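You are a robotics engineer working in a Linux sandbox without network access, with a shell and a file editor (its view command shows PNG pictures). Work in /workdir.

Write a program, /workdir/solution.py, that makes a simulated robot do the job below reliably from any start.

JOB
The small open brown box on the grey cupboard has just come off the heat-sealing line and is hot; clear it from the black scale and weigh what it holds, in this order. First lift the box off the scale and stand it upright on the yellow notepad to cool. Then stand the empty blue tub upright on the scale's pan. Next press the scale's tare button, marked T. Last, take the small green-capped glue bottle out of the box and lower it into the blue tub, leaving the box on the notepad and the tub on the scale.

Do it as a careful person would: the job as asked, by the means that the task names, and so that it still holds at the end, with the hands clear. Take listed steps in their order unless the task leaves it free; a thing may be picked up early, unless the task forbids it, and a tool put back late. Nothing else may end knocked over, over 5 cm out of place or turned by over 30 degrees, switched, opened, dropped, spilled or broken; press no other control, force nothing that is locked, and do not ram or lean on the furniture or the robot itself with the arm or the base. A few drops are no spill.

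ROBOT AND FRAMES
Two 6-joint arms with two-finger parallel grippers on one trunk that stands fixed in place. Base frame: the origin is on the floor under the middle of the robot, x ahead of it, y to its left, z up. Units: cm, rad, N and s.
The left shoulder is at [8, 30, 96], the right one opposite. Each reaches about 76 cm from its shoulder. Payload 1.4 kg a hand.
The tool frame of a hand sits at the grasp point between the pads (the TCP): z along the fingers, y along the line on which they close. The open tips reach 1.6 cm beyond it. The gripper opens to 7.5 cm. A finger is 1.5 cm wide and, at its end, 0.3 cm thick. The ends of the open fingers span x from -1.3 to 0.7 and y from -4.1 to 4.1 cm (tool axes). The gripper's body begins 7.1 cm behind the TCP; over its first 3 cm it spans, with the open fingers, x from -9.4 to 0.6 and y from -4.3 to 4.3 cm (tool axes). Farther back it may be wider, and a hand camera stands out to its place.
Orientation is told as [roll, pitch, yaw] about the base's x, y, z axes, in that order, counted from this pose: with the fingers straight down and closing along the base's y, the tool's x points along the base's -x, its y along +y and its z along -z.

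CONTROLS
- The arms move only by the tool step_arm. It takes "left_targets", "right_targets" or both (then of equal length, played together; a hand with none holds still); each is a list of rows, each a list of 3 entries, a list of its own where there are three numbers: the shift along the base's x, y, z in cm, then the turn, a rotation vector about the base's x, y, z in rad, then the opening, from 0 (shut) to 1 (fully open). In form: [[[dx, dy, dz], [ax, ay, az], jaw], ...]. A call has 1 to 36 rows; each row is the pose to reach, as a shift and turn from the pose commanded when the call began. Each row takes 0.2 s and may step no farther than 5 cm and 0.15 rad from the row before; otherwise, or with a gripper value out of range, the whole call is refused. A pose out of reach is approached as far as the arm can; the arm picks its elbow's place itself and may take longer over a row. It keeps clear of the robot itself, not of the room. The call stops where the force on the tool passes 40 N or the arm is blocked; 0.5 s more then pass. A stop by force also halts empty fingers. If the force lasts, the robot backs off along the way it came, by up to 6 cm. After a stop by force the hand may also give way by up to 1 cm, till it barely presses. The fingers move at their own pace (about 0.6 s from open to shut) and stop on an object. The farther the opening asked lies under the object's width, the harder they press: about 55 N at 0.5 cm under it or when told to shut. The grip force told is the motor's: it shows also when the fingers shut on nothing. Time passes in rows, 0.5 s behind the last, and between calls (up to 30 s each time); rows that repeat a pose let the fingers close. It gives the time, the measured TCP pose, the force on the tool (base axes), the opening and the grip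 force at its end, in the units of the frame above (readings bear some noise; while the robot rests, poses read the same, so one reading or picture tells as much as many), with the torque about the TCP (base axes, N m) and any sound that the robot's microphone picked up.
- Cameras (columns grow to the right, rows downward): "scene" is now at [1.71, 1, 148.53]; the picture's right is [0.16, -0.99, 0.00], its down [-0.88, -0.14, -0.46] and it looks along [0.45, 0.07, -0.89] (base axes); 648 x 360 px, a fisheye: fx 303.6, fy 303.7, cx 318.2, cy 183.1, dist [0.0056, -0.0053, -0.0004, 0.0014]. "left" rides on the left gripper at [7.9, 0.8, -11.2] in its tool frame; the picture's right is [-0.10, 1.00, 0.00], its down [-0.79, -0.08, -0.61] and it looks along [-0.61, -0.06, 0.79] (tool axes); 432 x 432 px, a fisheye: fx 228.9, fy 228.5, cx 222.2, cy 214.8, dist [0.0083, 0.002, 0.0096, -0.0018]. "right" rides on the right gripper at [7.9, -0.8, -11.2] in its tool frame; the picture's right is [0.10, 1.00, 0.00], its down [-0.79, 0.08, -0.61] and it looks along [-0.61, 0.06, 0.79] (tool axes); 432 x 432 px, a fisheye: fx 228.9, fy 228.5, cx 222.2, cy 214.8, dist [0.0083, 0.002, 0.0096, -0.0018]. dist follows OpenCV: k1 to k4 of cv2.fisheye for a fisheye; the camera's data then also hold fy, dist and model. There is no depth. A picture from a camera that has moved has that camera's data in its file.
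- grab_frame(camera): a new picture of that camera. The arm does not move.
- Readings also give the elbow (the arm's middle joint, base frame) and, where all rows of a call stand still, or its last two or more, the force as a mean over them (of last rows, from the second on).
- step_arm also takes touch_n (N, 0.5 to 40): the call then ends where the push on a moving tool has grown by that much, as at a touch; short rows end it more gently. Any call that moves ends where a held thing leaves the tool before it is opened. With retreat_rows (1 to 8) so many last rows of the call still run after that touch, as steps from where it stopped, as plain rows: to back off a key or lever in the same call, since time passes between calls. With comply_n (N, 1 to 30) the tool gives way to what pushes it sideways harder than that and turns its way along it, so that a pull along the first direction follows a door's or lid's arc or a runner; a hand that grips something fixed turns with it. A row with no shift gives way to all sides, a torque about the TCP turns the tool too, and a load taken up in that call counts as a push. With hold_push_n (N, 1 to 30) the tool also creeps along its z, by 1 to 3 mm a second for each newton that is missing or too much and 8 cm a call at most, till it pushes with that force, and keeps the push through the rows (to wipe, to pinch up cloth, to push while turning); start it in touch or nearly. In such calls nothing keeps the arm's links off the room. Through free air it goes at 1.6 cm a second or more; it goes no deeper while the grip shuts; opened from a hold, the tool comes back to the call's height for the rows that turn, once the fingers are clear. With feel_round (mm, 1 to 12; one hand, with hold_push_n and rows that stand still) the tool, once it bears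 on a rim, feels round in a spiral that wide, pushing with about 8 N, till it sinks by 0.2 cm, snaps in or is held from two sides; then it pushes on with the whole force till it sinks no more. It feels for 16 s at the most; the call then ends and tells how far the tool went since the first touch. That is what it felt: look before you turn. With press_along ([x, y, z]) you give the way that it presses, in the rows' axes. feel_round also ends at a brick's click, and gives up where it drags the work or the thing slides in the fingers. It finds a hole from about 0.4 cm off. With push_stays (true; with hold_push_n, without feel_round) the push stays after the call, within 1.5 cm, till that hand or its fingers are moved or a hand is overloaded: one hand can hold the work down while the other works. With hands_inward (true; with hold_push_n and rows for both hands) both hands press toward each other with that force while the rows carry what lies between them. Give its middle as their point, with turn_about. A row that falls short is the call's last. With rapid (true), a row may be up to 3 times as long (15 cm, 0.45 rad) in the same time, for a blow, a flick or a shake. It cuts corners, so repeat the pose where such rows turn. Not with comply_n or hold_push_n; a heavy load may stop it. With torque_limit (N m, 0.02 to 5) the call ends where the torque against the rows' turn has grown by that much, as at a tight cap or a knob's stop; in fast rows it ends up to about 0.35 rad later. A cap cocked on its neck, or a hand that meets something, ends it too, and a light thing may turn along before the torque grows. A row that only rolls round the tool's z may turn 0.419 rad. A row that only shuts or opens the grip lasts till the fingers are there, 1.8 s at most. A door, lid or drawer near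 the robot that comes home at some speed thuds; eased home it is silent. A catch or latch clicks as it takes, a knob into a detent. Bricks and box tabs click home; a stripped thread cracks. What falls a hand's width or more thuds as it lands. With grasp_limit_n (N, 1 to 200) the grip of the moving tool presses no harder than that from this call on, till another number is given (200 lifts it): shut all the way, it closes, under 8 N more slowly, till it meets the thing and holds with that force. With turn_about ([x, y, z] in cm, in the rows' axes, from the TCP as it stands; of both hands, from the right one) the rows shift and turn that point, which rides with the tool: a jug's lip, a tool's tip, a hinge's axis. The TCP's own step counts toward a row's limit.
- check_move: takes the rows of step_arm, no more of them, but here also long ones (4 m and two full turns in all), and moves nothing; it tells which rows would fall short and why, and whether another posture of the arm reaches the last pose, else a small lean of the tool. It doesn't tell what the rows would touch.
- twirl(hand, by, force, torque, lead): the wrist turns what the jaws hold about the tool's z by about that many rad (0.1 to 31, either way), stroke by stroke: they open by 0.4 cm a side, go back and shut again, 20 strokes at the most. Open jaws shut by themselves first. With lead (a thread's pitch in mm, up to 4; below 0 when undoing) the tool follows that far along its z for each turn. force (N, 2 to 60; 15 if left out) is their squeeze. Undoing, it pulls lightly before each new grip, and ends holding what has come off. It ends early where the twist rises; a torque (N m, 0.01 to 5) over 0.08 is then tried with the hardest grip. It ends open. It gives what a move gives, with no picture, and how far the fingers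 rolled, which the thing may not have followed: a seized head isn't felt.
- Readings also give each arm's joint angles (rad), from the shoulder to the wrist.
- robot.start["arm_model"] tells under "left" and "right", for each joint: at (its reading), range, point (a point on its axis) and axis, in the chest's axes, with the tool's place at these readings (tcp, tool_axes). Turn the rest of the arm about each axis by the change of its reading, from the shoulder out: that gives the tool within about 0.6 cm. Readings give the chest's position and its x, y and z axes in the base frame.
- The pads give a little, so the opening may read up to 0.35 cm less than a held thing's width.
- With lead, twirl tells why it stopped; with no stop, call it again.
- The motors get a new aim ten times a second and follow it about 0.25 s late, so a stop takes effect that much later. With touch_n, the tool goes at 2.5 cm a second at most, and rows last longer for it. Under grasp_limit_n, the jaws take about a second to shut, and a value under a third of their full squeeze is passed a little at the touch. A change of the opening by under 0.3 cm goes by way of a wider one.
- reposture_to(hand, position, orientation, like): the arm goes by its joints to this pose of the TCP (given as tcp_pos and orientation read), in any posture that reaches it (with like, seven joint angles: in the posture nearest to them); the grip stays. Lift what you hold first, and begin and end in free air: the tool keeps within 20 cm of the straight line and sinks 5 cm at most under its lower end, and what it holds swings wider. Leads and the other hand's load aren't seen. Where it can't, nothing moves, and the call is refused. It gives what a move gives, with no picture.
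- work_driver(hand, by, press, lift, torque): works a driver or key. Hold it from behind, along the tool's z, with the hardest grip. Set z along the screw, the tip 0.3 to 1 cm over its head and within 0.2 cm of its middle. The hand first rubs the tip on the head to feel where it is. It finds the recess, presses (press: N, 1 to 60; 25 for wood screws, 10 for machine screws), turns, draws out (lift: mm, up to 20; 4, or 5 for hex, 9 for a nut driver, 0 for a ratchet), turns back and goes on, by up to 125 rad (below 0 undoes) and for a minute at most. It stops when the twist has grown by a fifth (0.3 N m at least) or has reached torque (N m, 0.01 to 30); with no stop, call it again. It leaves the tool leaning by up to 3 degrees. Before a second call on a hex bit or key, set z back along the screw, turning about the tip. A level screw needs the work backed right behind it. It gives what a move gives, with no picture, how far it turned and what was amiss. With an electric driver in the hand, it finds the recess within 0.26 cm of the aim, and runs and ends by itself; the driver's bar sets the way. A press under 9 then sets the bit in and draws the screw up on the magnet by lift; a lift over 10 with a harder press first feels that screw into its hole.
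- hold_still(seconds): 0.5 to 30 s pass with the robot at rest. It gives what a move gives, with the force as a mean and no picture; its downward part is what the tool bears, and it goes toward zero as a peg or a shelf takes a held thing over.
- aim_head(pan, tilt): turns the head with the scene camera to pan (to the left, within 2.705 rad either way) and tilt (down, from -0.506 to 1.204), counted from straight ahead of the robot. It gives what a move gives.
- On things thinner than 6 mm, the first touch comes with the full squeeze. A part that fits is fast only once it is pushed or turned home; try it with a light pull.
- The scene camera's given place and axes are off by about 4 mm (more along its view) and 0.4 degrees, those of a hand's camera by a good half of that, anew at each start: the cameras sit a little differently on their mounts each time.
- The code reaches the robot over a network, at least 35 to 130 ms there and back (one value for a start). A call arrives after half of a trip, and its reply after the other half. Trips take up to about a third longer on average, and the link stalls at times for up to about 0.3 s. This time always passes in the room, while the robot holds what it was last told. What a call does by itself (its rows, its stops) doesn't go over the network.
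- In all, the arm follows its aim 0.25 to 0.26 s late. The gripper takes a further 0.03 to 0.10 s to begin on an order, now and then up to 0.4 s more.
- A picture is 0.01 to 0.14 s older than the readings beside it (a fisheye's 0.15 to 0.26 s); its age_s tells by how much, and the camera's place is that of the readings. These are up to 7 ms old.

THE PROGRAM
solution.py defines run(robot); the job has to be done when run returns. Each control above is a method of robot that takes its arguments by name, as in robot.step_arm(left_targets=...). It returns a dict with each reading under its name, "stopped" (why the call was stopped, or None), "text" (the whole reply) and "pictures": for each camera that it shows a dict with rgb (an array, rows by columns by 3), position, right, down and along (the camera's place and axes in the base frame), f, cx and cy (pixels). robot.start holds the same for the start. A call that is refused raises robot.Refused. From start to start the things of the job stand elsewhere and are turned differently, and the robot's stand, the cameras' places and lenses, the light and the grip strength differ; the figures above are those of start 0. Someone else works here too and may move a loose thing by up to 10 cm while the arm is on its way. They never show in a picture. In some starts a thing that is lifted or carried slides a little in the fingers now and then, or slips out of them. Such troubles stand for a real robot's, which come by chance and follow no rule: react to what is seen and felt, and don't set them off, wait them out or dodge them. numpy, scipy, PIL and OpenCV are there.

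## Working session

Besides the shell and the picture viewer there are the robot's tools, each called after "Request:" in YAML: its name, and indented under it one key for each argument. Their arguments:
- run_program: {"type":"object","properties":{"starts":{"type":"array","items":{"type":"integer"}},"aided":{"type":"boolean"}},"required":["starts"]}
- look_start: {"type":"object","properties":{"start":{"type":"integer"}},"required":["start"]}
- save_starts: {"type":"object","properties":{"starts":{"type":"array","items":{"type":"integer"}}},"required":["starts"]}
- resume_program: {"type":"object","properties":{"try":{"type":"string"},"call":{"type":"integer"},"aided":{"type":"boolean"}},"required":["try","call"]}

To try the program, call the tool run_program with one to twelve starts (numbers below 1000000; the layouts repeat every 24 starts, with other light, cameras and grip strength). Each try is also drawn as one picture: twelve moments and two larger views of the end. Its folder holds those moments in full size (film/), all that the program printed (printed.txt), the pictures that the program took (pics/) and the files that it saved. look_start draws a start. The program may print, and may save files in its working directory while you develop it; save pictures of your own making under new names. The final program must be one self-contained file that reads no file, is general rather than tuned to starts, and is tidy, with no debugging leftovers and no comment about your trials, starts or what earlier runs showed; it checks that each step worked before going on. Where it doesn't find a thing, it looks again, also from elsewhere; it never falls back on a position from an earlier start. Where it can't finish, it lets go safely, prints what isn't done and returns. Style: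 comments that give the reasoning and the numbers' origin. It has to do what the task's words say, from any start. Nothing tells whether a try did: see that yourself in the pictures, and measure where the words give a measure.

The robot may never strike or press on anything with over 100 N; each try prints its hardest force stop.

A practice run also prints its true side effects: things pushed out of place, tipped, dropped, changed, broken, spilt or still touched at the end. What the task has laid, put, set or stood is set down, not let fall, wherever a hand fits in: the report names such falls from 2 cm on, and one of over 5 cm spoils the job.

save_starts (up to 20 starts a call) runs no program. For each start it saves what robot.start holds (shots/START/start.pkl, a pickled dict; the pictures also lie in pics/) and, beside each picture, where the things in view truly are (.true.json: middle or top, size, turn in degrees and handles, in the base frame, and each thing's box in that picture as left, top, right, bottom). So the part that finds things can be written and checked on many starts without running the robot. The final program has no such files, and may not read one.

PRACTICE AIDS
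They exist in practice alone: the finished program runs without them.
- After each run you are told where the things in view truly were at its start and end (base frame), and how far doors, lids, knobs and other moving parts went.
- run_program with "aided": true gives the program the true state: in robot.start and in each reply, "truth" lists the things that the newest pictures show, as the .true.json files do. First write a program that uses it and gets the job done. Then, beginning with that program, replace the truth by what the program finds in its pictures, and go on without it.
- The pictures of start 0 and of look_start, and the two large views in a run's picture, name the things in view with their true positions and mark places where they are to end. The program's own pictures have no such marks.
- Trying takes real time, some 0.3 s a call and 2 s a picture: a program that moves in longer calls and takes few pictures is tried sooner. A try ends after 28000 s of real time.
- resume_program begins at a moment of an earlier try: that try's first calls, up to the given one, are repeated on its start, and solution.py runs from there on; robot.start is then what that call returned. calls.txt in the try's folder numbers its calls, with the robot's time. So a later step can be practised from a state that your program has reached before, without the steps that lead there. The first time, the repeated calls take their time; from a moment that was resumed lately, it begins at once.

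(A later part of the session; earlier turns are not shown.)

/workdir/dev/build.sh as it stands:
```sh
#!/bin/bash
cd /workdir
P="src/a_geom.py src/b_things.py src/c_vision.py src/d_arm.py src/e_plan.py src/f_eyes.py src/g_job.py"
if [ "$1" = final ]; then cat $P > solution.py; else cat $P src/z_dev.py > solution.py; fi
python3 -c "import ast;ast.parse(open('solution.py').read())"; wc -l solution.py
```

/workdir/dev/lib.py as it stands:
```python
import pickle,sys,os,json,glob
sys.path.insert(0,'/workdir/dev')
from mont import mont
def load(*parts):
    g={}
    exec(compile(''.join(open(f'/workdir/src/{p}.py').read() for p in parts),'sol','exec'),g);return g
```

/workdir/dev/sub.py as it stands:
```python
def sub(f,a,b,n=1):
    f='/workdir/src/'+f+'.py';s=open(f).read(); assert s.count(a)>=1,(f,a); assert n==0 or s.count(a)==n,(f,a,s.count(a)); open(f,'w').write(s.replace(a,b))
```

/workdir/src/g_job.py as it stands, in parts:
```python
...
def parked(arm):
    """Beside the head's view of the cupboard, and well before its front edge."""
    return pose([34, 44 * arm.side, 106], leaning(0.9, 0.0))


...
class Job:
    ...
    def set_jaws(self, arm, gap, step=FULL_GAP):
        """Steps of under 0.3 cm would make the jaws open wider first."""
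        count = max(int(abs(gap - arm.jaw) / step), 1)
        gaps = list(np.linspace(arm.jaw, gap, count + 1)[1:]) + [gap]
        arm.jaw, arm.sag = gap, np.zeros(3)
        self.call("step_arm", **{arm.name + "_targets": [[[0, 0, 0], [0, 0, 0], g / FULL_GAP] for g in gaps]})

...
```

```bash
cd /workdir/dev && export OMP_NUM_THREADS=1 && python3 - <<'E'
from sub import sub
sub('g_job','''PINCHED = {"box": (0.08, 0.9), "tub": (0.08, 1.1), "bottle": (1.9, 3.4)}    # openings that mean a hold
''','''EMPTY = 0.08                                # shut fingers read up to 0.04 cm, a pinched wall 0.15 or more
PINCHED = {"box": (EMPTY, 0.9), "tub": (EMPTY, 1.1), "bottle": (1.9, 3.4)}      # openings that mean a hold
''')
sub('g_job','''        """Draws an empty hand out from among the things and takes it out of the head's view."""
        target = parked(arm)
''','''        """Draws a hand out from among the things, empty, and takes it out of the head's view."""
        if not arm.jaw and arm.gap > EMPTY:             # fingers that lost a thing may have caught on it
            self.held = None
            self.set_jaws(arm, arm.gap + 1.5, 0.45)
        target = parked(arm)
''')
E
./build.sh final
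(python3 mock.py 13 "slip('tub',1.0)" | grep -v "^#\|PLAN" | tail -9 | cut -c1-150 > m1.txt; python3 mock.py 4 "slip('bottle',1.5)" "mover('box',[0,3,0],0.3)" | grep -v "^#\|PLAN" | tail -12 | cut -c1-150 >> m1.txt) &
(python3 mock.py 9 "slip('box',1.0)" | grep -v "^#\|PLAN" | tail -9 | cut -c1-150 > m2.txt; python3 mock.py 2 "mover('pad',[4,-7,0],0.3,25)" "slip('tub',12)" | grep -v "^#\|PLAN" | tail -12 | cut -c1-150 >> m2.txt); wait; cat m1.txt; echo; cat m2.txt
```

```text
1678 solution.py
   call 95 stopped: the held thing left the tool
The tub has slipped out of the fingers.
Setback: The left arm's move was cut short (the held thing left the tool).
      [mock] tub let go 0.0 high
      [mock] tub let go 0.0 high
      [mock] bottle let go 0.0 high
Done: the box is on the notepad, and the bottle is in the tub on the tared scale.
tub at [65.24 10.59 83.8 ] lean 0.0
END box margin 3.2 tub margin 1.1 tare 45 bottle in tub calls 136 54s
      [mock] moved box

The box has slipped out of the fingers.
Setback: The left arm's move was cut short (the held thing left the tool).
      [mock] box let go 0.0 high
      [mock] box let go 0.0 high
      [mock] tub let go 0.0 high
      [mock] bottle let go 0.0 high
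Done: the box is on the notepad, and the bottle is in the tub on the tared scale.
tub at [65.06 18.27 83.8 ] lean 0.0
END box margin 2.3 tub margin 1.6 tare 45 bottle in tub calls 135 53s
      [mock] box let go 0.0 high
      [mock] moved padTraceback (most recent call last):
  File "/workdir/dev/mock.py", line 113, in <module>
    m=Mock(int(sys.argv[1]),[eval(e) for e in sys.argv[2:]]);t=time.time();G['run'](m);w=m.w
                                                                           ~~~~~~~~^^^
  File "sol", line 1794, in run
  File "sol", line 1678, in run
  File "sol", line 1668, in work
  File "sol", line 1645, in attempt
  File "sol", line 1640, in advance
  File "sol", line 1451, in take
  File "sol", line 1347, in travel
  File "sol", line 1312, in go
  File "sol", line 1301, in steer
  File "sol", line 1261, in call
  File "sol", line 1692, in call
  File "/workdir/dev/mock.py", line 61, in step_arm
    out=e(s,a)
  File "/workdir/dev/mock.py", line 98, in e
    print('      [mock] moved',name);at=nudged(s.w[name],np.r_[d,0,0,0,dyaw]);at[2,3]=82 if name in('pad','scale') else s.level(name,at);s.put_thing(name,at);return True
                                        ~~~~~~^^^^^^^^^^^^^^^^^^^^^^^^^^^^^^^
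  File "sol", line 59, in nudged
  File "sol", line 33, in turn
ValueError: cannot reshape array of size 4 into shape (3)
Traceback (most recent call last):
  File "/workdir/dev/mock.py", line 113, in <module>
    m=Mock(int(sys.argv[1]),[eval(e) for e in sys.argv[2:]]);t=time.time();G['run'](m);w=m.w
                                                                           ~~~~~~~~^^^
  File "sol", line 1794, in run
  File "sol", line 1678, in run
  File "sol", line 1668, in work
  File "sol", line 1645, in attempt
  File "sol", line 1640, in advance
  File "sol", line 1543, in deliver
  File "sol", line 1560, in set_down
  File "sol", line 1354, in set_jaws
  File "sol", line 1261, in call
  File "sol", line 1692, in call
  File "/workdir/dev/mock.py", line 61, in step_arm
    out=e(s,a)
  File "/workdir/dev/mock.py", line 98, in e
    print('      [mock] moved',name);at=nudged(s.w[name],np.r_[d,0,0,0,dyaw]);at[2,3]=82 if name in('pad','scale') else s.level(name,at);s.put_thing(name,at);return True
                                        ~~~~~~^^^^^^^^^^^^^^^^^^^^^^^^^^^^^^^
  File "sol", line 59, in nudged
  File "sol", line 33, in turn
ValueError: cannot reshape array of size 4 into shape (3)
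```

```bash
cd /workdir/dev && export OMP_NUM_THREADS=1 
(python3 mock.py 4 "slip('bottle',1.5)" "mover('box',[0,3],0.3)" 2>&1| grep -v "^#\|PLAN" | tail -14 | cut -c1-150 > m1.txt) &
(python3 mock.py 2 "mover('pad',[4,-7],0.3,25)" "slip('tub',12)" 2>&1| grep -v "^#\|PLAN" | tail -14 | cut -c1-150 > m2.txt); wait; cat m1.txt; echo; cat m2.txt; ./build.sh final; rm -rf ../src_old7; cp -r ../src ../src_old7; grep -c "Recorder\|pickle" ../solution.py
```

```text
      [mock] moved box
Setback: The box is not where it was.
      [mock] box let go 0.0 high
      [mock] tub let go 0.0 high
      [mock] bottle let go 1.7 high
   call 191 stopped: the held thing left the tool
The bottle has slipped out of the fingers.
Setback: The right arm's move was cut short (the held thing left the tool).
      [mock] bottle let go 0.0 high
Done: the box is on the notepad, and the bottle is in the tub on the tared scale.
tub at [65.13 -4.46 83.8 ] lean 0.0
END box margin 4.4 tub margin 0.3 tare 45 bottle in tub calls 146 54s

      [mock] box let go 0.0 high
      [mock] moved pad
      [mock] box let go 0.0 high
      [mock] tub let go 3.2 high
   call 158 stopped: the held thing left the tool
The tub has slipped out of the fingers.
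Setback: The left arm's move was cut short (the held thing left the tool).
      [mock] tub let go 0.0 high
      [mock] bottle let go 0.0 high
      [mock] bottle let go 0.0 high
Done: the box is on the notepad, and the bottle is in the tub on the tared scale.
tub at [65.13 23.87 83.8 ] lean 0.0
END box margin 2.7 tub margin 1.6 tare 45 bottle in tub calls 202 72s
1678 solution.py
0
```

Request:
run_program:
  starts: [48000,48002,48004,48006,48008,48010,48012,48014,48016,48018,48020,48022]

```text
start 48000: the program ran to its end; ended at 334 s after 220 calls; force stops 0; side effects: none; picture: runs/027_start48000/film.png
truly, at the start (base frame, cm): small open box middle [64.8, 18.0, 89.9], turned 0.0 degrees; notepad middle [66.7, -15.0, 82.4], turned 114.0 degrees; blue tub middle [75.6, 35.2, 86.4], turned 95.0 degrees; kitchen scale pan top [64.8, 18.0, 83.8], turned -90.0 degrees; kitchen scale tare button middle [54.4, 12.5, 83.9], slid to -0.0 (shut 0.0, open 0.2); glue bottle middle [64.8, 18.0, 89.4], turned 0.0 degrees; blue tray top [75.6, 35.2, 82.4], turned 95.0 degrees; label backing sheet middle [57.0, 31.0, 82.0], turned 0.0 degrees; shipping label middle [57.0, 28.3, 82.0], turned 0.0 degrees; shipping label middle [57.0, 33.7, 82.0], turned 0.0 degrees; crossed-out label middle [57.0, 39.1, 82.0], turned 0.0 degrees; kitchen scale middle [63.0, 18.0, 82.9], turned -90.0 degrees; lid middle [64.8, 18.0, 94.0], turned 0.0 degrees; left grey cupboard door middle [47.7, 47.3, 65.0], turned to 0.0 degrees (shut 0.0, open 108.0); right grey cupboard door middle [47.7, -7.3, 65.0], turned to 0.0 degrees (shut 0.0, open 108.0)
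truly, at the end (base frame, cm): small open box middle [58.1, -16.2, 88.9], turned -56.0 degrees; notepad middle [66.7, -15.0, 82.4], turned 114.0 degrees; blue tub middle [65.3, 17.7, 88.2], turned 90.0 degrees; kitchen scale pan top [64.8, 18.0, 83.8], turned -90.0 degrees; kitchen scale tare button middle [54.4, 12.5, 83.9], slid to -0.0 (shut 0.0, open 0.2); glue bottle middle [65.6, 17.8, 89.5], turned -11.0 degrees; blue tray top [65.3, 17.7, 84.2], turned 90.0 degrees; crossed-out label middle [57.0, 39.1, 82.0], turned 0.0 degrees; shipping label middle [57.0, 33.7, 82.0], turned 0.0 degrees; label backing sheet middle [57.0, 31.0, 82.0], turned 0.0 degrees; shipping label middle [57.0, 28.3, 82.0], turned 0.0 degrees; lid middle [65.6, 17.8, 94.1], turned -11.0 degrees; left grey cupboard door middle [47.7, 47.3, 65.0], turned to 0.0 degrees (shut 0.0, open 108.0); kitchen scale middle [63.0, 18.0, 82.9], turned -90.0 degrees
truly, parts that move: kitchen scale tare button slides from 0 (shut) to 2 (open) mm: -0 at the start, -0 to 2 on the way, -0 at the end; left grey cupboard door turns from 0 (shut) to 108 (open) degrees: 0 at the start, 0 to 0 on the way, 0 at the end; right grey cupboard door turns from 0 (shut) to 108 (open) degrees: 0 at the start, 0 to 0 on the way, 0 at the end
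Done: the box is on the notepad, and the bottle is in the tub on the tared scale.

start 48002: the program ran to its end; ended at 329 s after 218 calls; force stops 0; side effects: none; picture: runs/027_start48002/film.png
truly, at the start (base frame, cm): small open box middle [64.8, 23.8, 89.9], turned 0.0 degrees; notepad middle [68.1, -11.5, 82.4], turned 179.0 degrees; blue tub middle [72.1, 42.2, 86.4], turned -89.0 degrees; kitchen scale pan top [64.8, 23.8, 83.8], turned -90.0 degrees; kitchen scale tare button middle [54.4, 18.3, 83.9], slid to -0.0 (shut 0.0, open 0.2); glue bottle middle [64.8, 23.8, 89.4], turned 0.0 degrees; shipping label middle [57.0, 33.3, 82.0], turned 0.0 degrees; label backing sheet middle [57.0, 36.0, 82.0], turned 0.0 degrees; crossed-out label middle [57.0, 44.1, 82.0], turned 0.0 degrees; kitchen scale middle [63.0, 23.8, 82.9], turned -90.0 degrees; lid middle [64.8, 23.8, 94.0], turned 0.0 degrees; left grey cupboard door middle [47.7, 52.3, 65.0], turned to 0.0 degrees (shut 0.0, open 108.0); right grey cupboard door middle [47.7, -2.3, 65.0], turned to 0.0 degrees (shut 0.0, open 108.0)
truly, at the end (base frame, cm): small open box middle [66.7, -3.6, 88.9], turned -12.0 degrees; notepad middle [68.1, -11.5, 82.4], turned 179.0 degrees; blue tub middle [65.6, 23.8, 88.2], turned -92.0 degrees; kitchen scale pan top [64.8, 23.8, 83.8], turned -90.0 degrees; kitchen scale tare button middle [54.4, 18.3, 83.9], slid to -0.0 (shut 0.0, open 0.2); glue bottle middle [65.6, 23.9, 89.5], turned -2.0 degrees; blue tray top [65.6, 23.8, 84.2], turned -92.0 degrees; crossed-out label middle [57.0, 44.1, 82.0], turned 0.0 degrees; shipping label middle [57.0, 38.7, 82.0], turned 0.0 degrees; label backing sheet middle [57.0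, 36.0, 82.0], turned 0.0 degrees; shipping label middle [57.0, 33.3, 82.0], turned 0.0 degrees; lid middle [65.6, 23.9, 94.1], turned -2.0 degrees; kitchen scale middle [63.0, 23.8, 82.9], turned -90.0 degrees; left grey cupboard door middle [47.7, 52.3, 65.0], turned to 0.0 degrees (shut 0.0, open 108.0)
truly, parts that move: kitchen scale tare button slides from 0 (shut) to 2 (open) mm: -0 at the start, -0 to 2 on the way, -0 at the end; left grey cupboard door turns from 0 (shut) to 108 (open) degrees: 0 at the start, 0 to 0 on the way, 0 at the end; right grey cupboard door turns from 0 (shut) to 108 (open) degrees: 0 at the start, 0 to 0 on the way, 0 at the end
Done: the box is on the notepad, and the bottle is in the tub on the tared scale.

start 48004: the program ran to its end; ended at 344 s after 235 calls; force stops 0; side effects: none; picture: runs/027_start48004/film.png
truly, at the start (base frame, cm): small open box middle [64.8, -4.1, 89.9], turned 0.0 degrees; notepad middle [62.4, -34.3, 82.4], turned 44.0 degrees; blue tub middle [74.3, 27.1, 86.4], turned 70.0 degrees; kitchen scale pan top [64.8, -4.1, 83.8], turned -90.0 degrees; kitchen scale tare button middle [54.4, -9.6, 83.9], slid to -0.0 (shut 0.0, open 0.2); glue bottle middle [64.8, -4.1, 89.4], turned 0.0 degrees; blue tray top [74.3, 27.1, 82.4], turned 70.0 degrees; crossed-out label middle [57.0, 19.1, 82.1], turned 0.0 degrees; right grey cupboard door middle [47.7, -27.3, 65.0], turned to 0.0 degrees (shut 0.0, open 108.0); shipping label middle [57.0, 13.7, 82.0], turned 0.0 degrees; left grey cupboard door middle [47.7, 27.3, 65.0], turned to 0.0 degrees (shut 0.0, open 108.0); label backing sheet middle [57.0, 11.0, 82.0], turned 0.0 degrees; shipping label middle [57.0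, 8.3, 82.0], turned 0.0 degrees; sponge middle [64.5, 50.8, 83.6]; shipping label middle [57.0, 2.9, 82.0], turned 0.0 degrees; kitchen scale middle [63.0, -4.1, 82.9], turned -90.0 degrees
truly, at the end (base frame, cm): small open box middle [62.4, -34.2, 88.9], turned -65.0 degrees; notepad middle [62.4, -34.3, 82.4], turned 44.0 degrees; blue tub middle [65.3, -4.1, 88.2], turned 39.0 degrees; kitchen scale pan top [64.8, -4.1, 83.8], turned -90.0 degrees; kitchen scale tare button middle [54.4, -9.6, 83.9], slid to -0.0 (shut 0.0, open 0.2); glue bottle middle [65.0, -4.6, 89.5], turned -72.0 degrees; blue tray top [65.3, -4.1, 84.2], turned 39.0 degrees; sponge middle [64.5, 50.8, 83.6]; right grey cupboard door middle [47.7, -27.3, 65.0], turned to 0.0 degrees (shut 0.0, open 108.0); crossed-out label middle [57.0, 19.1, 82.0], turned 0.0 degrees
truly, parts that move: kitchen scale tare button slides from 0 (shut) to 2 (open) mm: -0 at the start, -0 to 2 on the way, -0 at the end; right grey cupboard door turns from 0 (shut) to 108 (open) degrees: 0 at the start, 0 to 0 on the way, 0 at the end; left grey cupboard door turns from 0 (shut) to 108 (open) degrees: 0 at the start, 0 to 0 on the way, 0 at the end
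Done: the box is on the notepad, and the bottle is in the tub on the tared scale.

start 48006: the program ran to its end; ended at 349 s after 234 calls; force stops 0; side effects: none; picture: runs/027_start48006/film.png
truly, at the start (base frame, cm): small open box middle [64.8, -3.3, 89.9], turned 0.0 degrees; notepad middle [79.0, -28.1, 82.4], turned 91.0 degrees; blue tub middle [71.8, 27.1, 86.4], turned 66.0 degrees; kitchen scale pan top [64.8, -3.3, 83.8], turned -90.0 degrees; kitchen scale tare button middle [54.4, -8.8, 83.9], slid to -0.0 (shut 0.0, open 0.2); glue bottle middle [64.8, -3.3, 89.4], turned 0.0 degrees; blue tray top [71.8, 27.1, 82.4], turned 66.0 degrees; crossed-out label middle [57.0, 19.1, 82.1], turned 0.0 degrees; shipping label middle [57.0, 13.7, 82.0], turned 0.0 degrees; left grey cupboard door middle [47.7, 27.3, 65.0], turned to 0.0 degrees (shut 0.0, open 108.0); right grey cupboard door middle [47.7, -27.3, 65.0], turned to 0.0 degrees (shut 0.0, open 108.0); label backing sheet middle [57.0, 11.0, 82.0], turned 0.0 degrees; shipping label middle [57.0, 8.3, 82.0], turned 0.0 degrees; sponge middle [64.5, 50.8, 83.6]; shipping label middle [57.0, 2.9, 82.0], turned 0.0 degrees; kitchen scale middle [63.0, -3.3, 82.9], turned -90.0 degrees
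truly, at the end (base frame, cm): small open box middle [74.5, -28.2, 88.9], turned 1.0 degrees; notepad middle [79.0, -28.1, 82.4], turned 91.0 degrees; blue tub middle [65.0, -3.3, 88.2], turned 49.0 degrees; kitchen scale pan top [64.8, -3.3, 83.8], turned -90.0 degrees; kitchen scale tare button middle [54.4, -8.8, 83.9], slid to -0.0 (shut 0.0, open 0.2); glue bottle middle [65.6, -3.2, 89.5], turned 29.0 degrees; blue tray top [65.0, -3.3, 84.2], turned 49.0 degrees; sponge middle [64.5, 50.8, 83.6]; crossed-out label middle [57.0, 19.1, 82.0], turned 0.0 degrees; right grey cupboard door middle [47.7, -27.3, 65.0], turned to 0.0 degrees (shut 0.0, open 108.0)
truly, parts that move: kitchen scale tare button slides from 0 (shut) to 2 (open) mm: -0 at the start, -0 to 2 on the way, -0 at the end; left grey cupboard door turns from 0 (shut) to 108 (open) degrees: 0 at the start, 0 to 0 on the way, 0 at the end; right grey cupboard door turns from 0 (shut) to 108 (open) degrees: 0 at the start, 0 to 0 on the way, 0 at the end
Done: the box is on the notepad, and the bottle is in the tub on the tared scale.

start 48008: the program ran to its end; ended at 366 s after 219 calls; force stops 0; side effects: none; picture: runs/027_start48008/film.png
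truly, at the start (base frame, cm): small open box middle [64.8, 14.1, 89.9], turned 0.0 degrees; notepad middle [65.5, -19.0, 82.4], turned 1.0 degrees; blue tub middle [72.6, 37.2, 86.4], turned 140.0 degrees; kitchen scale pan top [64.8, 14.1, 83.8], turned -90.0 degrees; kitchen scale tare button middle [54.4, 8.6, 83.9], slid to -0.0 (shut 0.0, open 0.2); glue bottle middle [64.8, 14.1, 89.4], turned 0.0 degrees; blue tray top [72.6, 37.2, 82.4], turned 140.0 degrees; shipping label middle [57.0, 28.7, 82.0], turned 0.0 degrees; label backing sheet middle [57.0, 26.0, 82.0], turned 0.0 degrees; crossed-out label middle [57.0, 34.1, 82.0], turned 0.0 degrees; shipping label middle [57.0, 23.3, 82.0], turned 0.0 degrees; left grey cupboard door middle [47.7, 42.3, 65.0], turned to 0.0 degrees (shut 0.0, open 108.0); kitchen scale middle [63.0, 14.1, 82.9], turned -90.0 degrees; lid middle [64.8, 14.1, 94.0], turned 0.0 degrees; right grey cupboard door middle [47.7, -12.3, 65.0], turned to 0.0 degrees (shut 0.0, open 108.0); sponge middle [64.5, 65.8, 83.6]
truly, at the end (base frame, cm): small open box middle [63.1, -10.9, 88.9], turned -10.0 degrees; notepad middle [65.5, -19.0, 82.4], turned 1.0 degrees; blue tub middle [65.4, 14.3, 88.2], turned -179.0 degrees; kitchen scale pan top [64.8, 14.1, 83.8], turned -90.0 degrees; kitchen scale tare button middle [54.4, 8.6, 83.9], slid to -0.0 (shut 0.0, open 0.2); glue bottle middle [62.6, 14.4, 89.5], turned 41.0 degrees; blue tray top [65.3, 14.3, 84.2], turned -179.0 degrees; crossed-out label middle [57.0, 34.1, 82.0], turned 0.0 degrees; shipping label middle [57.0, 28.7, 82.0], turned 0.0 degrees; label backing sheet middle [57.0, 26.0, 82.0], turned 0.0 degrees; shipping label middle [57.0, 23.3, 82.0], turned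 0.0 degrees; lid middle [62.6, 14.4, 94.1], turned 41.0 degrees; sponge middle [64.5, 65.8, 83.6]; left grey cupboard door middle [47.7, 42.3, 65.0], turned to 0.0 degrees (shut 0.0, open 108.0)
truly, parts that move: kitchen scale tare button slides from 0 (shut) to 2 (open) mm: -0 at the start, -0 to 2 on the way, -0 at the end; left grey cupboard door turns from 0 (shut) to 108 (open) degrees: 0 at the start, 0 to 0 on the way, 0 at the end; right grey cupboard door turns from 0 (shut) to 108 (open) degrees: 0 at the start, 0 to 0 on the way, 0 at the end
Done: the box is on the notepad, and the bottle is in the tub on the tared scale.

start 48010: the program ran to its end; ended at 486 s after 332 calls; force stops 0; side effects: none; picture: runs/027_start48010/film.png
truly, at the start (base frame, cm): small open box middle [64.8, 12.7, 89.9], turned 0.0 degrees; notepad middle [74.1, -10.6, 82.4], turned -84.0 degrees; blue tub middle [72.8, 40.7, 86.4], turned -138.0 degrees; kitchen scale pan top [64.8, 12.7, 83.8], turned -90.0 degrees; kitchen scale tare button middle [54.4, 7.2, 83.9], slid to -0.0 (shut 0.0, open 0.2); glue bottle middle [64.8, 12.7, 89.4], turned 0.0 degrees; label backing sheet middle [57.0, 31.0, 82.0], turned 0.0 degrees; shipping label middle [57.0, 28.3, 82.1], turned 0.0 degrees; shipping label middle [57.0, 33.7, 82.1], turned 0.0 degrees; shipping label middle [57.0, 22.9, 82.1], turned 0.0 degrees; crossed-out label middle [57.0, 39.1, 82.1], turned 0.0 degrees; kitchen scale middle [63.0, 12.7, 82.9], turned -90.0 degrees; left grey cupboard door middle [47.7, 47.3, 65.0], turned to 0.0 degrees (shut 0.0, open 108.0); lid middle [64.8, 12.7, 93.9], turned 0.0 degrees; right grey cupboard door middle [47.7, -7.3, 65.0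], turned to 0.0 degrees (shut 0.0, open 108.0)
truly, at the end (base frame, cm): small open box middle [71.3, -10.8, 88.9], turned 15.0 degrees; notepad middle [74.1, -10.6, 82.4], turned -84.0 degrees; blue tub middle [65.5, 12.7, 88.2], turned 179.0 degrees; kitchen scale pan top [64.8, 12.7, 83.8], turned -90.0 degrees; kitchen scale tare button middle [54.4, 7.2, 83.9], slid to -0.0 (shut 0.0, open 0.2); glue bottle middle [65.9, 12.4, 89.5], turned 49.0 degrees; blue tray top [65.5, 12.7, 84.2], turned 179.0 degrees; crossed-out label middle [57.0, 39.1, 82.1], turned 0.0 degrees; shipping label middle [57.0, 33.7, 82.1], turned 0.0 degrees; label backing sheet middle [57.0, 31.0, 82.0], turned 0.0 degrees; shipping label middle [57.0, 28.3, 82.1], turned 0.0 degrees; shipping label middle [57.0, 22.9, 82.1], turned 0.0 degrees
truly, parts that move: kitchen scale tare button slides from 0 (shut) to 2 (open) mm: -0 at the start, -0 to 2 on the way, -0 at the end; left grey cupboard door turns from 0 (shut) to 108 (open) degrees: 0 at the start, 0 to 0 on the way, 0 at the end; right grey cupboard door turns from 0 (shut) to 108 (open) degrees: 0 at the start, 0 to 0 on the way, 0 at the end
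Done: the box is on the notepad, and the bottle is in the tub on the tared scale.

start 48012: the program ran to its end; ended at 276 s after 161 calls; force stops 0; side effects: none; picture: runs/027_start48012/film.png
truly, at the start (base frame, cm): small open box middle [64.8, 17.3, 89.9], turned 0.0 degrees; notepad middle [65.8, -18.6, 82.4], turned 2.0 degrees; blue tub middle [72.9, 43.4, 86.4], turned 110.0 degrees; kitchen scale pan top [64.8, 17.3, 83.8], turned -90.0 degrees; kitchen scale tare button middle [54.4, 11.8, 83.9], slid to -0.0 (shut 0.0, open 0.2); glue bottle middle [64.8, 17.3, 89.4], turned 0.0 degrees; label backing sheet middle [57.0, 31.0, 82.0], turned 0.0 degrees; shipping label middle [57.0, 28.3, 82.0], turned 0.0 degrees; shipping label middle [57.0, 33.7, 82.0], turned 0.0 degrees; crossed-out label middle [57.0, 39.1, 82.0], turned 0.0 degrees; kitchen scale middle [63.0, 17.3, 82.9], turned -90.0 degrees; lid middle [64.8, 17.3, 94.0], turned 0.0 degrees; left grey cupboard door middle [47.7, 47.3, 65.0], turned to 0.0 degrees (shut 0.0, open 108.0); right grey cupboard door middle [47.7, -7.3, 65.0], turned to 0.0 degrees (shut 0.0, open 108.0)
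truly, at the end (base frame, cm): small open box middle [63.5, -13.0, 88.9], turned -49.0 degrees; notepad middle [65.8, -18.6, 82.4], turned 2.0 degrees; blue tub middle [72.9, 43.4, 86.4], turned 110.0 degrees; kitchen scale pan top [64.8, 17.3, 83.8], turned -90.0 degrees; kitchen scale tare button middle [54.4, 11.8, 83.9], slid to -0.0 (shut 0.0, open 0.2); glue bottle middle [63.5, -12.8, 88.4], turned -48.0 degrees; blue tray top [72.9, 43.4, 82.4], turned 110.0 degrees; crossed-out label middle [57.0, 39.1, 82.1], turned 0.0 degrees; shipping label middle [57.0, 33.7, 82.0], turned 0.0 degrees; label backing sheet middle [57.0, 31.0, 82.0], turned 0.0 degrees; shipping label middle [57.0, 28.3, 82.0], turned 0.0 degrees; left grey cupboard door middle [47.7, 47.3, 65.0], turned to 0.0 degrees (shut 0.0, open 108.0); kitchen scale middle [63.0, 17.3, 82.9], turned -90.0 degrees; lid middle [63.5, -12.8, 92.9], turned -48.0 degrees
truly, parts that move: kitchen scale tare button slides from 0 (shut) to 2 (open) mm: -0 at the start, -0 to -0 on the way, -0 at the end; left grey cupboard door turns from 0 (shut) to 108 (open) degrees: 0 at the start, 0 to 0 on the way, 0 at the end; right grey cupboard door turns from 0 (shut) to 108 (open) degrees: 0 at the start, 0 to 0 on the way, 0 at the end
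Setback: The tub is not where it was.
Setback: The tub is not where it was.
Setback: The tub is not where it was.
Setback: The tub is not where it was.
Setback: The tub is not where it was.
Setback: The tub is not where it was.
Setback: The tub is not where it was.
Setback: The tub is not where it was.
Not done: standing the tub on the scale; taring the scale; lowering the bottle into the tub.

start 48014: the program ran to its end; ended at 331 s after 223 calls; force stops 0; side effects: none; picture: runs/027_start48014/film.png
truly, at the start (base frame, cm): small open box middle [64.8, 17.5, 89.9], turned 0.0 degrees; notepad middle [64.8, -7.9, 82.4], turned 108.0 degrees; blue tub middle [73.8, 45.7, 86.4], turned -123.0 degrees; kitchen scale pan top [64.8, 17.5, 83.8], turned -90.0 degrees; kitchen scale tare button middle [54.4, 12.0, 83.9], slid to -0.0 (shut 0.0, open 0.2); glue bottle middle [64.8, 17.5, 89.4], turned 0.0 degrees; shipping label middle [57.0, 28.3, 82.0], turned 0.0 degrees; label backing sheet middle [57.0, 31.0, 82.0], turned 0.0 degrees; shipping label middle [57.0, 33.7, 82.0], turned 0.0 degrees; crossed-out label middle [57.0, 39.1, 82.0], turned 0.0 degrees; kitchen scale middle [63.0, 17.5, 82.9], turned -90.0 degrees; lid middle [64.8, 17.5, 94.0], turned 0.0 degrees; left grey cupboard door middle [47.7, 47.3, 65.0], turned to 0.0 degrees (shut 0.0, open 108.0); right grey cupboard door middle [47.7, -7.3, 65.0], turned to 0.0 degrees (shut 0.0, open 108.0)
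truly, at the end (base frame, cm): small open box middle [59.2, -10.2, 88.9], turned -52.0 degrees; notepad middle [64.8, -7.9, 82.4], turned 108.0 degrees; blue tub middle [65.7, 17.2, 88.2], turned 179.0 degrees; kitchen scale pan top [64.8, 17.5, 83.8], turned -90.0 degrees; kitchen scale tare button middle [54.4, 12.0, 83.9], slid to -0.0 (shut 0.0, open 0.2); glue bottle middle [64.3, 17.5, 89.5], turned -12.0 degrees; blue tray top [65.7, 17.2, 84.2], turned 179.0 degrees; crossed-out label middle [57.0, 39.1, 82.0], turned 0.0 degrees; shipping label middle [57.0, 33.7, 82.0], turned 0.0 degrees; label backing sheet middle [57.0, 31.0, 82.0], turned 0.0 degrees; shipping label middle [57.0, 28.3, 82.0], turned 0.0 degrees; lid middle [64.3, 17.4, 94.1], turned -12.0 degrees; left grey cupboard door middle [47.7, 47.3, 65.0], turned to 0.0 degrees (shut 0.0, open 108.0)
truly, parts that move: kitchen scale tare button slides from 0 (shut) to 2 (open) mm: -0 at the start, -0 to 2 on the way, -0 at the end; left grey cupboard door turns from 0 (shut) to 108 (open) degrees: 0 at the start, 0 to 0 on the way, 0 at the end; right grey cupboard door turns from 0 (shut) to 108 (open) degrees: 0 at the start, 0 to 0 on the way, 0 at the end
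Done: the box is on the notepad, and the bottle is in the tub on the tared scale.

start 48016: the program ran to its end; ended at 425 s after 280 calls; force stops 0; side effects: none; picture: runs/027_start48016/film.png
truly, at the start (base frame, cm): small open box middle [64.8, -1.1, 89.9], turned 0.0 degrees; notepad middle [62.0, -24.6, 82.4], turned 101.0 degrees; blue tub middle [74.5, 28.6, 86.4], turned 100.0 degrees; kitchen scale pan top [64.8, -1.1, 83.8], turned -90.0 degrees; kitchen scale tare button middle [54.4, -6.6, 83.9], slid to -0.0 (shut 0.0, open 0.2); glue bottle middle [64.8, -1.1, 89.4], turned 0.0 degrees; blue tray top [74.5, 28.6, 82.4], turned 100.0 degrees; crossed-out label middle [57.0, 19.1, 82.0], turned 0.0 degrees; shipping label middle [57.0, 13.7, 82.0], turned 0.0 degrees; right grey cupboard door middle [47.7, -27.3, 65.0], turned to 0.0 degrees (shut 0.0, open 108.0); left grey cupboard door middle [47.7, 27.3, 65.0], turned to 0.0 degrees (shut 0.0, open 108.0); label backing sheet middle [57.0, 11.0, 82.0], turned 0.0 degrees; shipping label middle [57.0, 8.3, 82.0], turned 0.0 degrees; sponge middle [64.5, 50.8, 83.6]; kitchen scale middle [63.0, -1.1, 82.9], turned -90.0 degrees; lid middle [64.8, -1.1, 94.0], turned 0.0 degrees
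truly, at the end (base frame, cm): small open box middle [62.2, -24.5, 88.9], turned 2.0 degrees; notepad middle [62.0, -24.6, 82.4], turned 101.0 degrees; blue tub middle [65.6, -1.4, 88.2], turned 90.0 degrees; kitchen scale pan top [64.8, -1.1, 83.8], turned -90.0 degrees; kitchen scale tare button middle [54.4, -6.6, 83.9], slid to -0.0 (shut 0.0, open 0.2); glue bottle middle [66.2, -2.5, 89.5], turned 30.0 degrees; blue tray top [65.6, -1.4, 84.2], turned 90.0 degrees; sponge middle [64.5, 50.8, 83.6]; crossed-out label middle [57.0, 19.1, 82.0], turned 0.0 degrees
truly, parts that move: kitchen scale tare button slides from 0 (shut) to 2 (open) mm: -0 at the start, -0 to 2 on the way, -0 at the end; right grey cupboard door turns from 0 (shut) to 108 (open) degrees: 0 at the start, 0 to 0 on the way, 0 at the end; left grey cupboard door turns from 0 (shut) to 108 (open) degrees: 0 at the start, 0 to 0 on the way, 0 at the end
The tub has sunk to the fingertips; it is put back for a new grip.
Setback: The tub is not where it was.
Done: the box is on the notepad, and the bottle is in the tub on the tared scale.

start 48018: the program ran to its end; ended at 398 s after 268 calls; force stops 0; side effects: none; picture: runs/027_start48018/film.png
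truly, at the start (base frame, cm): small open box middle [64.8, 12.1, 89.9], turned 0.0 degrees; notepad middle [76.0, -16.8, 82.4], turned 66.0 degrees; blue tub middle [66.0, 32.9, 86.4], turned 96.0 degrees; kitchen scale pan top [64.8, 12.1, 83.8], turned -90.0 degrees; kitchen scale tare button middle [54.4, 6.6, 83.9], slid to -0.0 (shut 0.0, open 0.2); glue bottle middle [64.8, 12.1, 89.4], turned 0.0 degrees; blue tray top [66.0, 32.9, 82.4], turned 96.0 degrees; shipping label middle [57.0, 28.7, 82.0], turned 0.0 degrees; label backing sheet middle [57.0, 26.0, 82.0], turned 0.0 degrees; crossed-out label middle [57.0, 34.1, 82.0], turned 0.0 degrees; shipping label middle [57.0, 23.3, 82.0], turned 0.0 degrees; left grey cupboard door middle [47.7, 42.3, 65.0], turned to 0.0 degrees (shut 0.0, open 108.0); kitchen scale middle [63.0, 12.1, 82.9], turned -90.0 degrees; right grey cupboard door middle [47.7, -12.3, 65.0], turned to 0.0 degrees (shut 0.0, open 108.0); lid middle [64.8, 12.1, 94.0], turned 0.0 degrees; sponge middle [64.5, 65.8, 83.6]
truly, at the end (base frame, cm): small open box middle [72.8, -15.1, 88.9], turned 6.0 degrees; notepad middle [76.0, -16.8, 82.4], turned 66.0 degrees; blue tub middle [65.3, 11.9, 88.2], turned 50.0 degrees; kitchen scale pan top [64.8, 12.1, 83.8], turned -90.0 degrees; kitchen scale tare button middle [54.4, 6.6, 83.9], slid to -0.0 (shut 0.0, open 0.2); glue bottle middle [63.5, 9.8, 89.5], turned 30.0 degrees; blue tray top [65.3, 11.9, 84.2], turned 50.0 degrees; crossed-out label middle [57.0, 34.1, 82.0], turned 0.0 degrees; shipping label middle [57.0, 28.7, 82.0], turned 0.0 degrees; label backing sheet middle [57.0, 26.0, 82.0], turned 0.0 degrees; shipping label middle [57.0, 23.3, 82.0], turned 0.0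 degrees; left grey cupboard door middle [47.7, 42.3, 65.0], turned to 0.0 degrees (shut 0.0, open 108.0); sponge middle [64.5, 65.8, 83.6]
truly, parts that move: kitchen scale tare button slides from 0 (shut) to 2 (open) mm: -0 at the start, -0 to 2 on the way, -0 at the end; left grey cupboard door turns from 0 (shut) to 108 (open) degrees: 0 at the start, 0 to 0 on the way, 0 at the end; right grey cupboard door turns from 0 (shut) to 108 (open) degrees: 0 at the start, 0 to 0 on the way, 0 at the end
Done: the box is on the notepad, and the bottle is in the tub on the tared scale.

start 48020: the program ran to its end; ended at 322 s after 222 calls; force stops 0; side effects: none; picture: runs/027_start48020/film.png
truly, at the start (base frame, cm): small open box middle [64.8, 12.8, 89.9], turned 0.0 degrees; notepad middle [68.8, -13.6, 82.4], turned -82.0 degrees; blue tub middle [71.8, 35.4, 86.4], turned 119.0 degrees; kitchen scale pan top [64.8, 12.8, 83.8], turned -90.0 degrees; kitchen scale tare button middle [54.4, 7.3, 83.9], slid to -0.0 (shut 0.0, open 0.2); glue bottle middle [64.8, 12.8, 89.4], turned 0.0 degrees; blue tray top [71.8, 35.4, 82.4], turned 119.0 degrees; shipping label middle [57.0, 28.7, 82.0], turned 0.0 degrees; label backing sheet middle [57.0, 26.0, 82.0], turned 0.0 degrees; crossed-out label middle [57.0, 34.1, 82.0], turned 0.0 degrees; shipping label middle [57.0, 23.3, 82.0], turned 0.0 degrees; left grey cupboard door middle [47.7, 42.3, 65.0], turned to 0.0 degrees (shut 0.0, open 108.0); kitchen scale middle [63.0, 12.8, 82.9], turned -90.0 degrees; right grey cupboard door middle [47.7, -12.3, 65.0], turned to 0.0 degrees (shut 0.0, open 108.0); lid middle [64.8, 12.8, 94.0], turned 0.0 degrees; sponge middle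 [64.5, 65.8, 83.6]
truly, at the end (base frame, cm): small open box middle [62.9, -13.1, 88.9], turned -41.0 degrees; notepad middle [68.8, -13.6, 82.4], turned -82.0 degrees; blue tub middle [65.6, 12.5, 88.2], turned 90.0 degrees; kitchen scale pan top [64.8, 12.8, 83.8], turned -90.0 degrees; kitchen scale tare button middle [54.4, 7.3, 83.9], slid to -0.0 (shut 0.0, open 0.2); glue bottle middle [65.9, 12.5, 89.5], turned -11.0 degrees; blue tray top [65.6, 12.5, 84.2], turned 90.0 degrees; crossed-out label middle [57.0, 34.1, 82.0], turned 0.0 degrees; shipping label middle [57.0, 28.7, 82.0], turned 0.0 degrees; label backing sheet middle [57.0, 26.0, 82.0], turned 0.0 degrees; shipping label middle [57.0, 23.3, 82.0], turned 0.0 degrees; left grey cupboard door middle [47.7, 42.3, 65.0], turned to 0.0 degrees (shut 0.0, open 108.0); sponge middle [64.5, 65.8, 83.6]; lid middle [65.9, 12.5, 94.1], turned -11.0 degrees
truly, parts that move: kitchen scale tare button slides from 0 (shut) to 2 (open) mm: -0 at the start, -0 to 2 on the way, -0 at the end; left grey cupboard door turns from 0 (shut) to 108 (open) degrees: 0 at the start, 0 to 0 on the way, 0 at the end; right grey cupboard door turns from 0 (shut) to 108 (open) degrees: 0 at the start, 0 to 0 on the way, 0 at the end
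Done: the box is on the notepad, and the bottle is in the tub on the tared scale.

start 48022: the program ran to its end; ended at 322 s after 218 calls; force stops 0; side effects: none; picture: runs/027_start48022/film.png
truly, at the start (base frame, cm): small open box middle [64.8, 3.7, 89.9], turned 0.0 degrees; notepad middle [72.4, -31.0, 82.4], turned -152.0 degrees; blue tub middle [73.4, 38.4, 86.4], turned -116.0 degrees; kitchen scale pan top [64.8, 3.7, 83.8], turned -90.0 degrees; kitchen scale tare button middle [54.4, -1.8, 83.9], slid to -0.0 (shut 0.0, open 0.2); glue bottle middle [64.8, 3.7, 89.4], turned 0.0 degrees; blue tray top [73.4, 38.4, 82.4], turned -116.0 degrees; crossed-out label middle [57.0, 29.1, 82.1], turned 0.0 degrees; shipping label middle [57.0, 23.7, 82.1], turned 0.0 degrees; label backing sheet middle [57.0, 21.0, 82.0], turned 0.0 degrees; shipping label middle [57.0, 18.3, 82.1], turned 0.0 degrees; shipping label middle [57.0, 12.9, 82.1], turned 0.0 degrees; left grey cupboard door middle [47.7, 37.3, 65.0], turned to 0.0 degrees (shut 0.0, open 108.0); right grey cupboard door middle [47.7, -17.3, 65.0], turned to 0.0 degrees (shut 0.0, open 108.0); kitchen scale middle [63.0, 3.7, 82.9], turned -90.0 degrees; lid middle [64.8, 3.7, 94.0], turned 0.0 degrees
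truly, at the end (base frame, cm): small open box middle [72.3, -30.0, 88.9], turned 7.0 degrees; notepad middle [72.4, -31.0, 82.4], turned -153.0 degrees; blue tub middle [65.2, 3.6, 88.2], turned -131.0 degrees; kitchen scale pan top [64.8, 3.7, 83.8], turned -90.0 degrees; kitchen scale tare button middle [54.4, -1.8, 83.9], slid to -0.0 (shut 0.0, open 0.2); glue bottle middle [64.5, 2.7, 89.5], turned 29.0 degrees; blue tray top [65.2, 3.6, 84.2], turned -131.0 degrees; crossed-out label middle [57.0, 29.1, 82.1], turned 0.0 degrees; shipping label middle [57.0, 23.7, 82.1], turned 0.0 degrees; label backing sheet middle [57.0, 21.0, 82.0], turned 0.0 degrees; sponge middle [64.5, 60.8, 83.6]; shipping label middle [57.0, 18.3, 82.1], turned 0.0 degrees; left grey cupboard door middle [47.7, 37.3, 65.0], turned to 0.0 degrees (shut 0.0, open 108.0)
truly, parts that move: kitchen scale tare button slides from 0 (shut) to 2 (open) mm: -0 at the start, -0 to 2 on the way, -0 at the end; left grey cupboard door turns from 0 (shut) to 108 (open) degrees: 0 at the start, 0 to 0 on the way, 0 at the end; right grey cupboard door turns from 0 (shut) to 108 (open) degrees: 0 at the start, 0 to 0 on the way, 0 at the end
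Done: the box is on the notepad, and the bottle is in the tub on the tared scale.
```

```bash
cd /workdir/runs && python3 - <<'E'
from PIL import Image,ImageDraw
import glob
d='027_start48012/pics/'
fs=sorted(glob.glob(d+'*.png'));print([x[len(d):-4] for x in fs][20:])
L=[f for f in fs if 'left' in f and int(f[len(d):len(d)+3])>85][:3]
im=Image.new('RGB',(432*3,432+240))
for i,f in enumerate(L):
    q=Image.open(f).convert('RGB');ImageDraw.Draw(q).text((5,5),f[len(d):],fill='white');im.paste(q,(432*i,0))
    g=d+'%03d_scene.png'%(int(f[len(d):len(d)+3])-1);im.paste(Image.open(g).convert('RGB').crop((100,60,532,300)),(432*i,432))
im.save('../dev/z.png')
E
cd ../dev && ./build.sh
```

```text
['067_scene', '068_left', '072_scene', '073_left', '092_scene', '097_scene', '098_left', '105_scene', '108_scene', '109_left', '113_scene', '114_left', '122_scene', '125_scene', '126_left', '133_scene', '136_scene', '137_left', '143_scene', '146_scene', '147_left', '153_scene', '156_scene', '157_left', '163_scene', '166_scene', '167_left', '173_scene', '176_scene', '177_left']
1805 solution.py
```

View /workdir/dev/z.png

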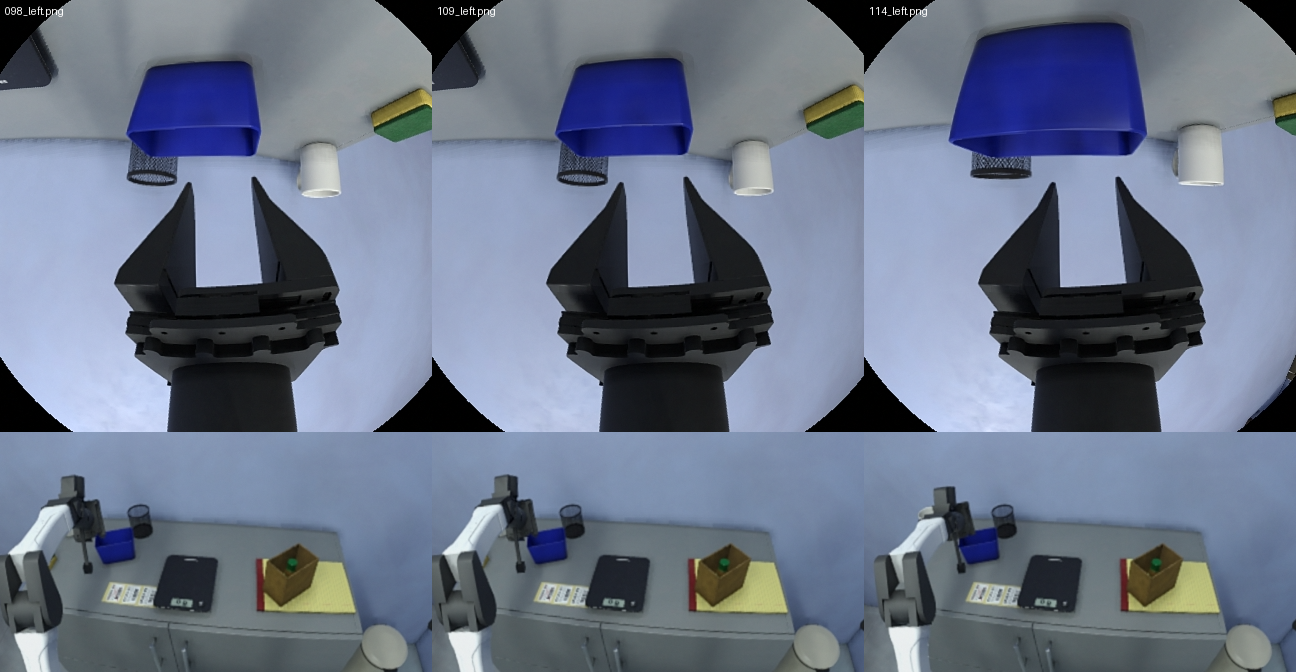

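Request:
run_program:
  starts: [48012]
  aided: true

```text
start 48012: the program ran to its end; ended at 275 s after 165 calls; force stops 0; side effects: none; picture: runs/028_start48012/film.png
truly, at the start (base frame, cm): small open box middle [64.8, 17.3, 89.9], turned 0.0 degrees; notepad middle [65.8, -18.6, 82.4], turned 2.0 degrees; blue tub middle [72.9, 43.4, 86.4], turned 110.0 degrees; kitchen scale pan top [64.8, 17.3, 83.8], turned -90.0 degrees; kitchen scale tare button middle [54.4, 11.8, 83.9], slid to -0.0 (shut 0.0, open 0.2); glue bottle middle [64.8, 17.3, 89.4], turned 0.0 degrees; label backing sheet middle [57.0, 31.0, 82.0], turned 0.0 degrees; shipping label middle [57.0, 28.3, 82.0], turned 0.0 degrees; shipping label middle [57.0, 33.7, 82.0], turned 0.0 degrees; crossed-out label middle [57.0, 39.1, 82.0], turned 0.0 degrees; kitchen scale middle [63.0, 17.3, 82.9], turned -90.0 degrees; lid middle [64.8, 17.3, 94.0], turned 0.0 degrees; left grey cupboard door middle [47.7, 47.3, 65.0], turned to 0.0 degrees (shut 0.0, open 108.0); right grey cupboard door middle [47.7, -7.3, 65.0], turned to 0.0 degrees (shut 0.0, open 108.0)
truly, at the end (base frame, cm): small open box middle [63.5, -13.0, 88.9], turned -49.0 degrees; notepad middle [65.8, -18.6, 82.4], turned 2.0 degrees; blue tub middle [76.2, 51.8, 86.4], turned 110.0 degrees; kitchen scale pan top [64.8, 17.3, 83.8], turned -90.0 degrees; kitchen scale tare button middle [54.4, 11.8, 83.9], slid to -0.0 (shut 0.0, open 0.2); glue bottle middle [63.5, -12.9, 88.4], turned -48.0 degrees; blue tray top [76.2, 51.8, 82.4], turned 110.0 degrees; crossed-out label middle [57.0, 39.1, 82.1], turned 0.0 degrees; shipping label middle [57.0, 33.7, 82.0], turned 0.0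 degrees; label backing sheet middle [57.0, 31.0, 82.0], turned 0.0 degrees; shipping label middle [57.0, 28.3, 82.0], turned 0.0 degrees; left grey cupboard door middle [47.7, 47.3, 65.0], turned to 0.0 degrees (shut 0.0, open 108.0); kitchen scale middle [63.0, 17.3, 82.9], turned -90.0 degrees; lid middle [63.5, -12.9, 92.9], turned -48.0 degrees
truly, parts that move: kitchen scale tare button slides from 0 (shut) to 2 (open) mm: -0 at the start, -0 to -0 on the way, -0 at the end; left grey cupboard door turns from 0 (shut) to 108 (open) degrees: 0 at the start, 0 to 0 on the way, 0 at the end; right grey cupboard door turns from 0 (shut) to 108 (open) degrees: 0 at the start, 0 to 0 on the way, 0 at the end
```

```bash
cd /workdir/runs/028_start48012 && cut -c1-190 trace.txt
```

```text
#7 -
#12 l dh0.0/0.0 lag[-0.   0.1  0.2]
#19 r dh0.0/0.0 lag[ 0.  -0.2  0.2]
#26 l dh1.7/1.7 lag[-0.1  0.2  0.2]
PLAN box left > [ 64.2 -13.7  82.8] gap 2.9 pitch 64 yaw -0 grip [-1.5 -4.  11.2] span 39.4/48.1 price 12.2
#31 l dh0.8/0.5 box[0:0,139:97](-0.2 0.1 -0.0) lag[-0.  -0.1  0.8] off[-2.38 -0.05  5.2 ]/0
#36 l dh0.2/0.1 box[0:0,160:98](-0.1 0.1 -0.0) lag[-0.   0.   0.9] off[-1.98 -0.2   3.24]/1
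#44 l dh0.2/0.2 box[0:0,212:99](-0.1 0.2 -0.0) lag[ 0.  -0.1  0.4] off[ 0.11 -0.07  0.  ]/0
#50 l dh0.3/0.2 box[0:0,213:99](0.0 0.2 -0.0 tilt3) lag[-0.3 -0.1 -2. ] off[0.15 0.03 0.05]/1 HELD z84.79 lean2.5 gap0.20 slid0.1/1
#58 l dh1.3/0.4 box[13:100,209:99](0.0 -0.0 -0.1 tilt2) lag[-0.2  0.2 -2. ] off[0.05 0.03 0.08]/1 HELD z84.23 lean1.7 gap0.20 slid0.1/0
#63 l dh0.2/0.1 box[13:100,209:99](0.0 0.2 -0.0 tilt2) lag[-0.   0.3 -2.1] off[0.06 0.04 0.04]/1 HELD z83.98 lean1.7 gap0.20 slid0.0/0
#82 - box[48:95](-0.6 0.4 -0.0)
#87 l dh0.7/0.6 box[48:95,0:0](-0.6 0.4 -0.0) tub[46:100,152:36](-0.2 -0.2 -0.0) lag[-0.1  0.1  0.6] off[20.43 54.6   4.21]/70
PLAN tub left > [65.4 16.3 83.8] gap 3.8 pitch 56 yaw 17 grip [-6.1  0.5  7.6] span 47.4/40.5 price 7.2
#91 l dh0.1/0.5 box[48:93,0:0](-0.6 0.4 -0.0) tub[4:50,170:98](-1.4 2.7 -0.0) lag[-0.2 -0.1  0.5] off[ -8.14 -10.36   5.1 ]/1
Setback: The tub is not where it was.
#97 - box[48:95](-0.6 0.4 -0.0) tub[46:100](-0.4 -0.2 -0.0)
#101 l dh0.1/0.2 box[48:93,0:0](-0.6 0.4 -0.0) tub[26:65,156:100](-1.5 2.9 -0.0) lag[-0.3  0.1  0.6] off[-9.21 -3.93  9.88]/2
Setback: The tub is not where it was.
#107 - box[48:95](-0.6 0.4 -0.0) tub[46:100](-0.4 -0.2 -0.0)
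#111 l dh0.0/0.1 box[48:93,0:0](-0.6 0.4 -0.0) tub[29:62,157:100](-1.6 3.0 -0.0) lag[-0.2  0.1  0.7] off[-8.91 -3.79  9.79]/2
Setback: The tub is not where it was.
#117 - box[48:93](-0.6 0.4 -0.0) tub[46:100](-0.4 -0.2 -0.0)
#121 l dh0.0/0.1 box[48:93,0:0](-0.6 0.4 -0.0) tub[29:62,156:100](-1.6 3.0 -0.0) lag[-0.2  0.2  0.5] off[-9.14 -3.66  9.77]/2
Setback: The tub is not where it was.
#127 - box[48:95](-0.6 0.4 -0.0) tub[46:100](-0.4 -0.2 -0.0)
#131 l dh0.0/0.2 box[48:93,0:0](-0.6 0.4 -0.0) tub[30:56,155:100](-1.6 3.0 -0.0) lag[-0.2  0.1  0.6] off[-9.32 -3.6   9.73]/2
Setback: The tub is not where it was.
#137 - box[48:93](-0.6 0.4 -0.0) tub[46:100](-0.4 -0.2 -0.0)
#141 l dh0.0/0.0 box[48:95,0:0](-0.6 0.4 -0.0) tub[27:62,157:100](-1.6 3.0 -0.0) lag[-0.1  0.1  0.7] off[-8.95 -3.95  9.93]/2
Setback: The tub is not where it was.
#147 - box[48:97](-0.6 0.4 -0.0) tub[46:100](-0.4 -0.2 -0.0)
#151 l dh0.1/0.1 box[48:93,0:0](-0.6 0.4 -0.0) tub[29:62,156:99](-1.6 3.0 -0.0) lag[-0.3  0.1  0.6] off[-9.2  -3.86  9.84]/2
Setback: The tub is not where it was.
#157 - box[48:95](-0.6 0.4 -0.0) tub[46:100](-0.4 -0.2 -0.0)
#161 l dh0.0/0.0 box[48:93,0:0](-0.6 0.4 -0.0) tub[26:65,157:100](-1.6 3.0 -0.0) lag[-0.2 -0.   0.7] off[-9.14 -4.02  9.7 ]/2
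Setback: The tub is not where it was.
Not done: standing the tub on the scale; taring the scale; lowering the bottle into the tub.
real 442 s, own 67 s
```

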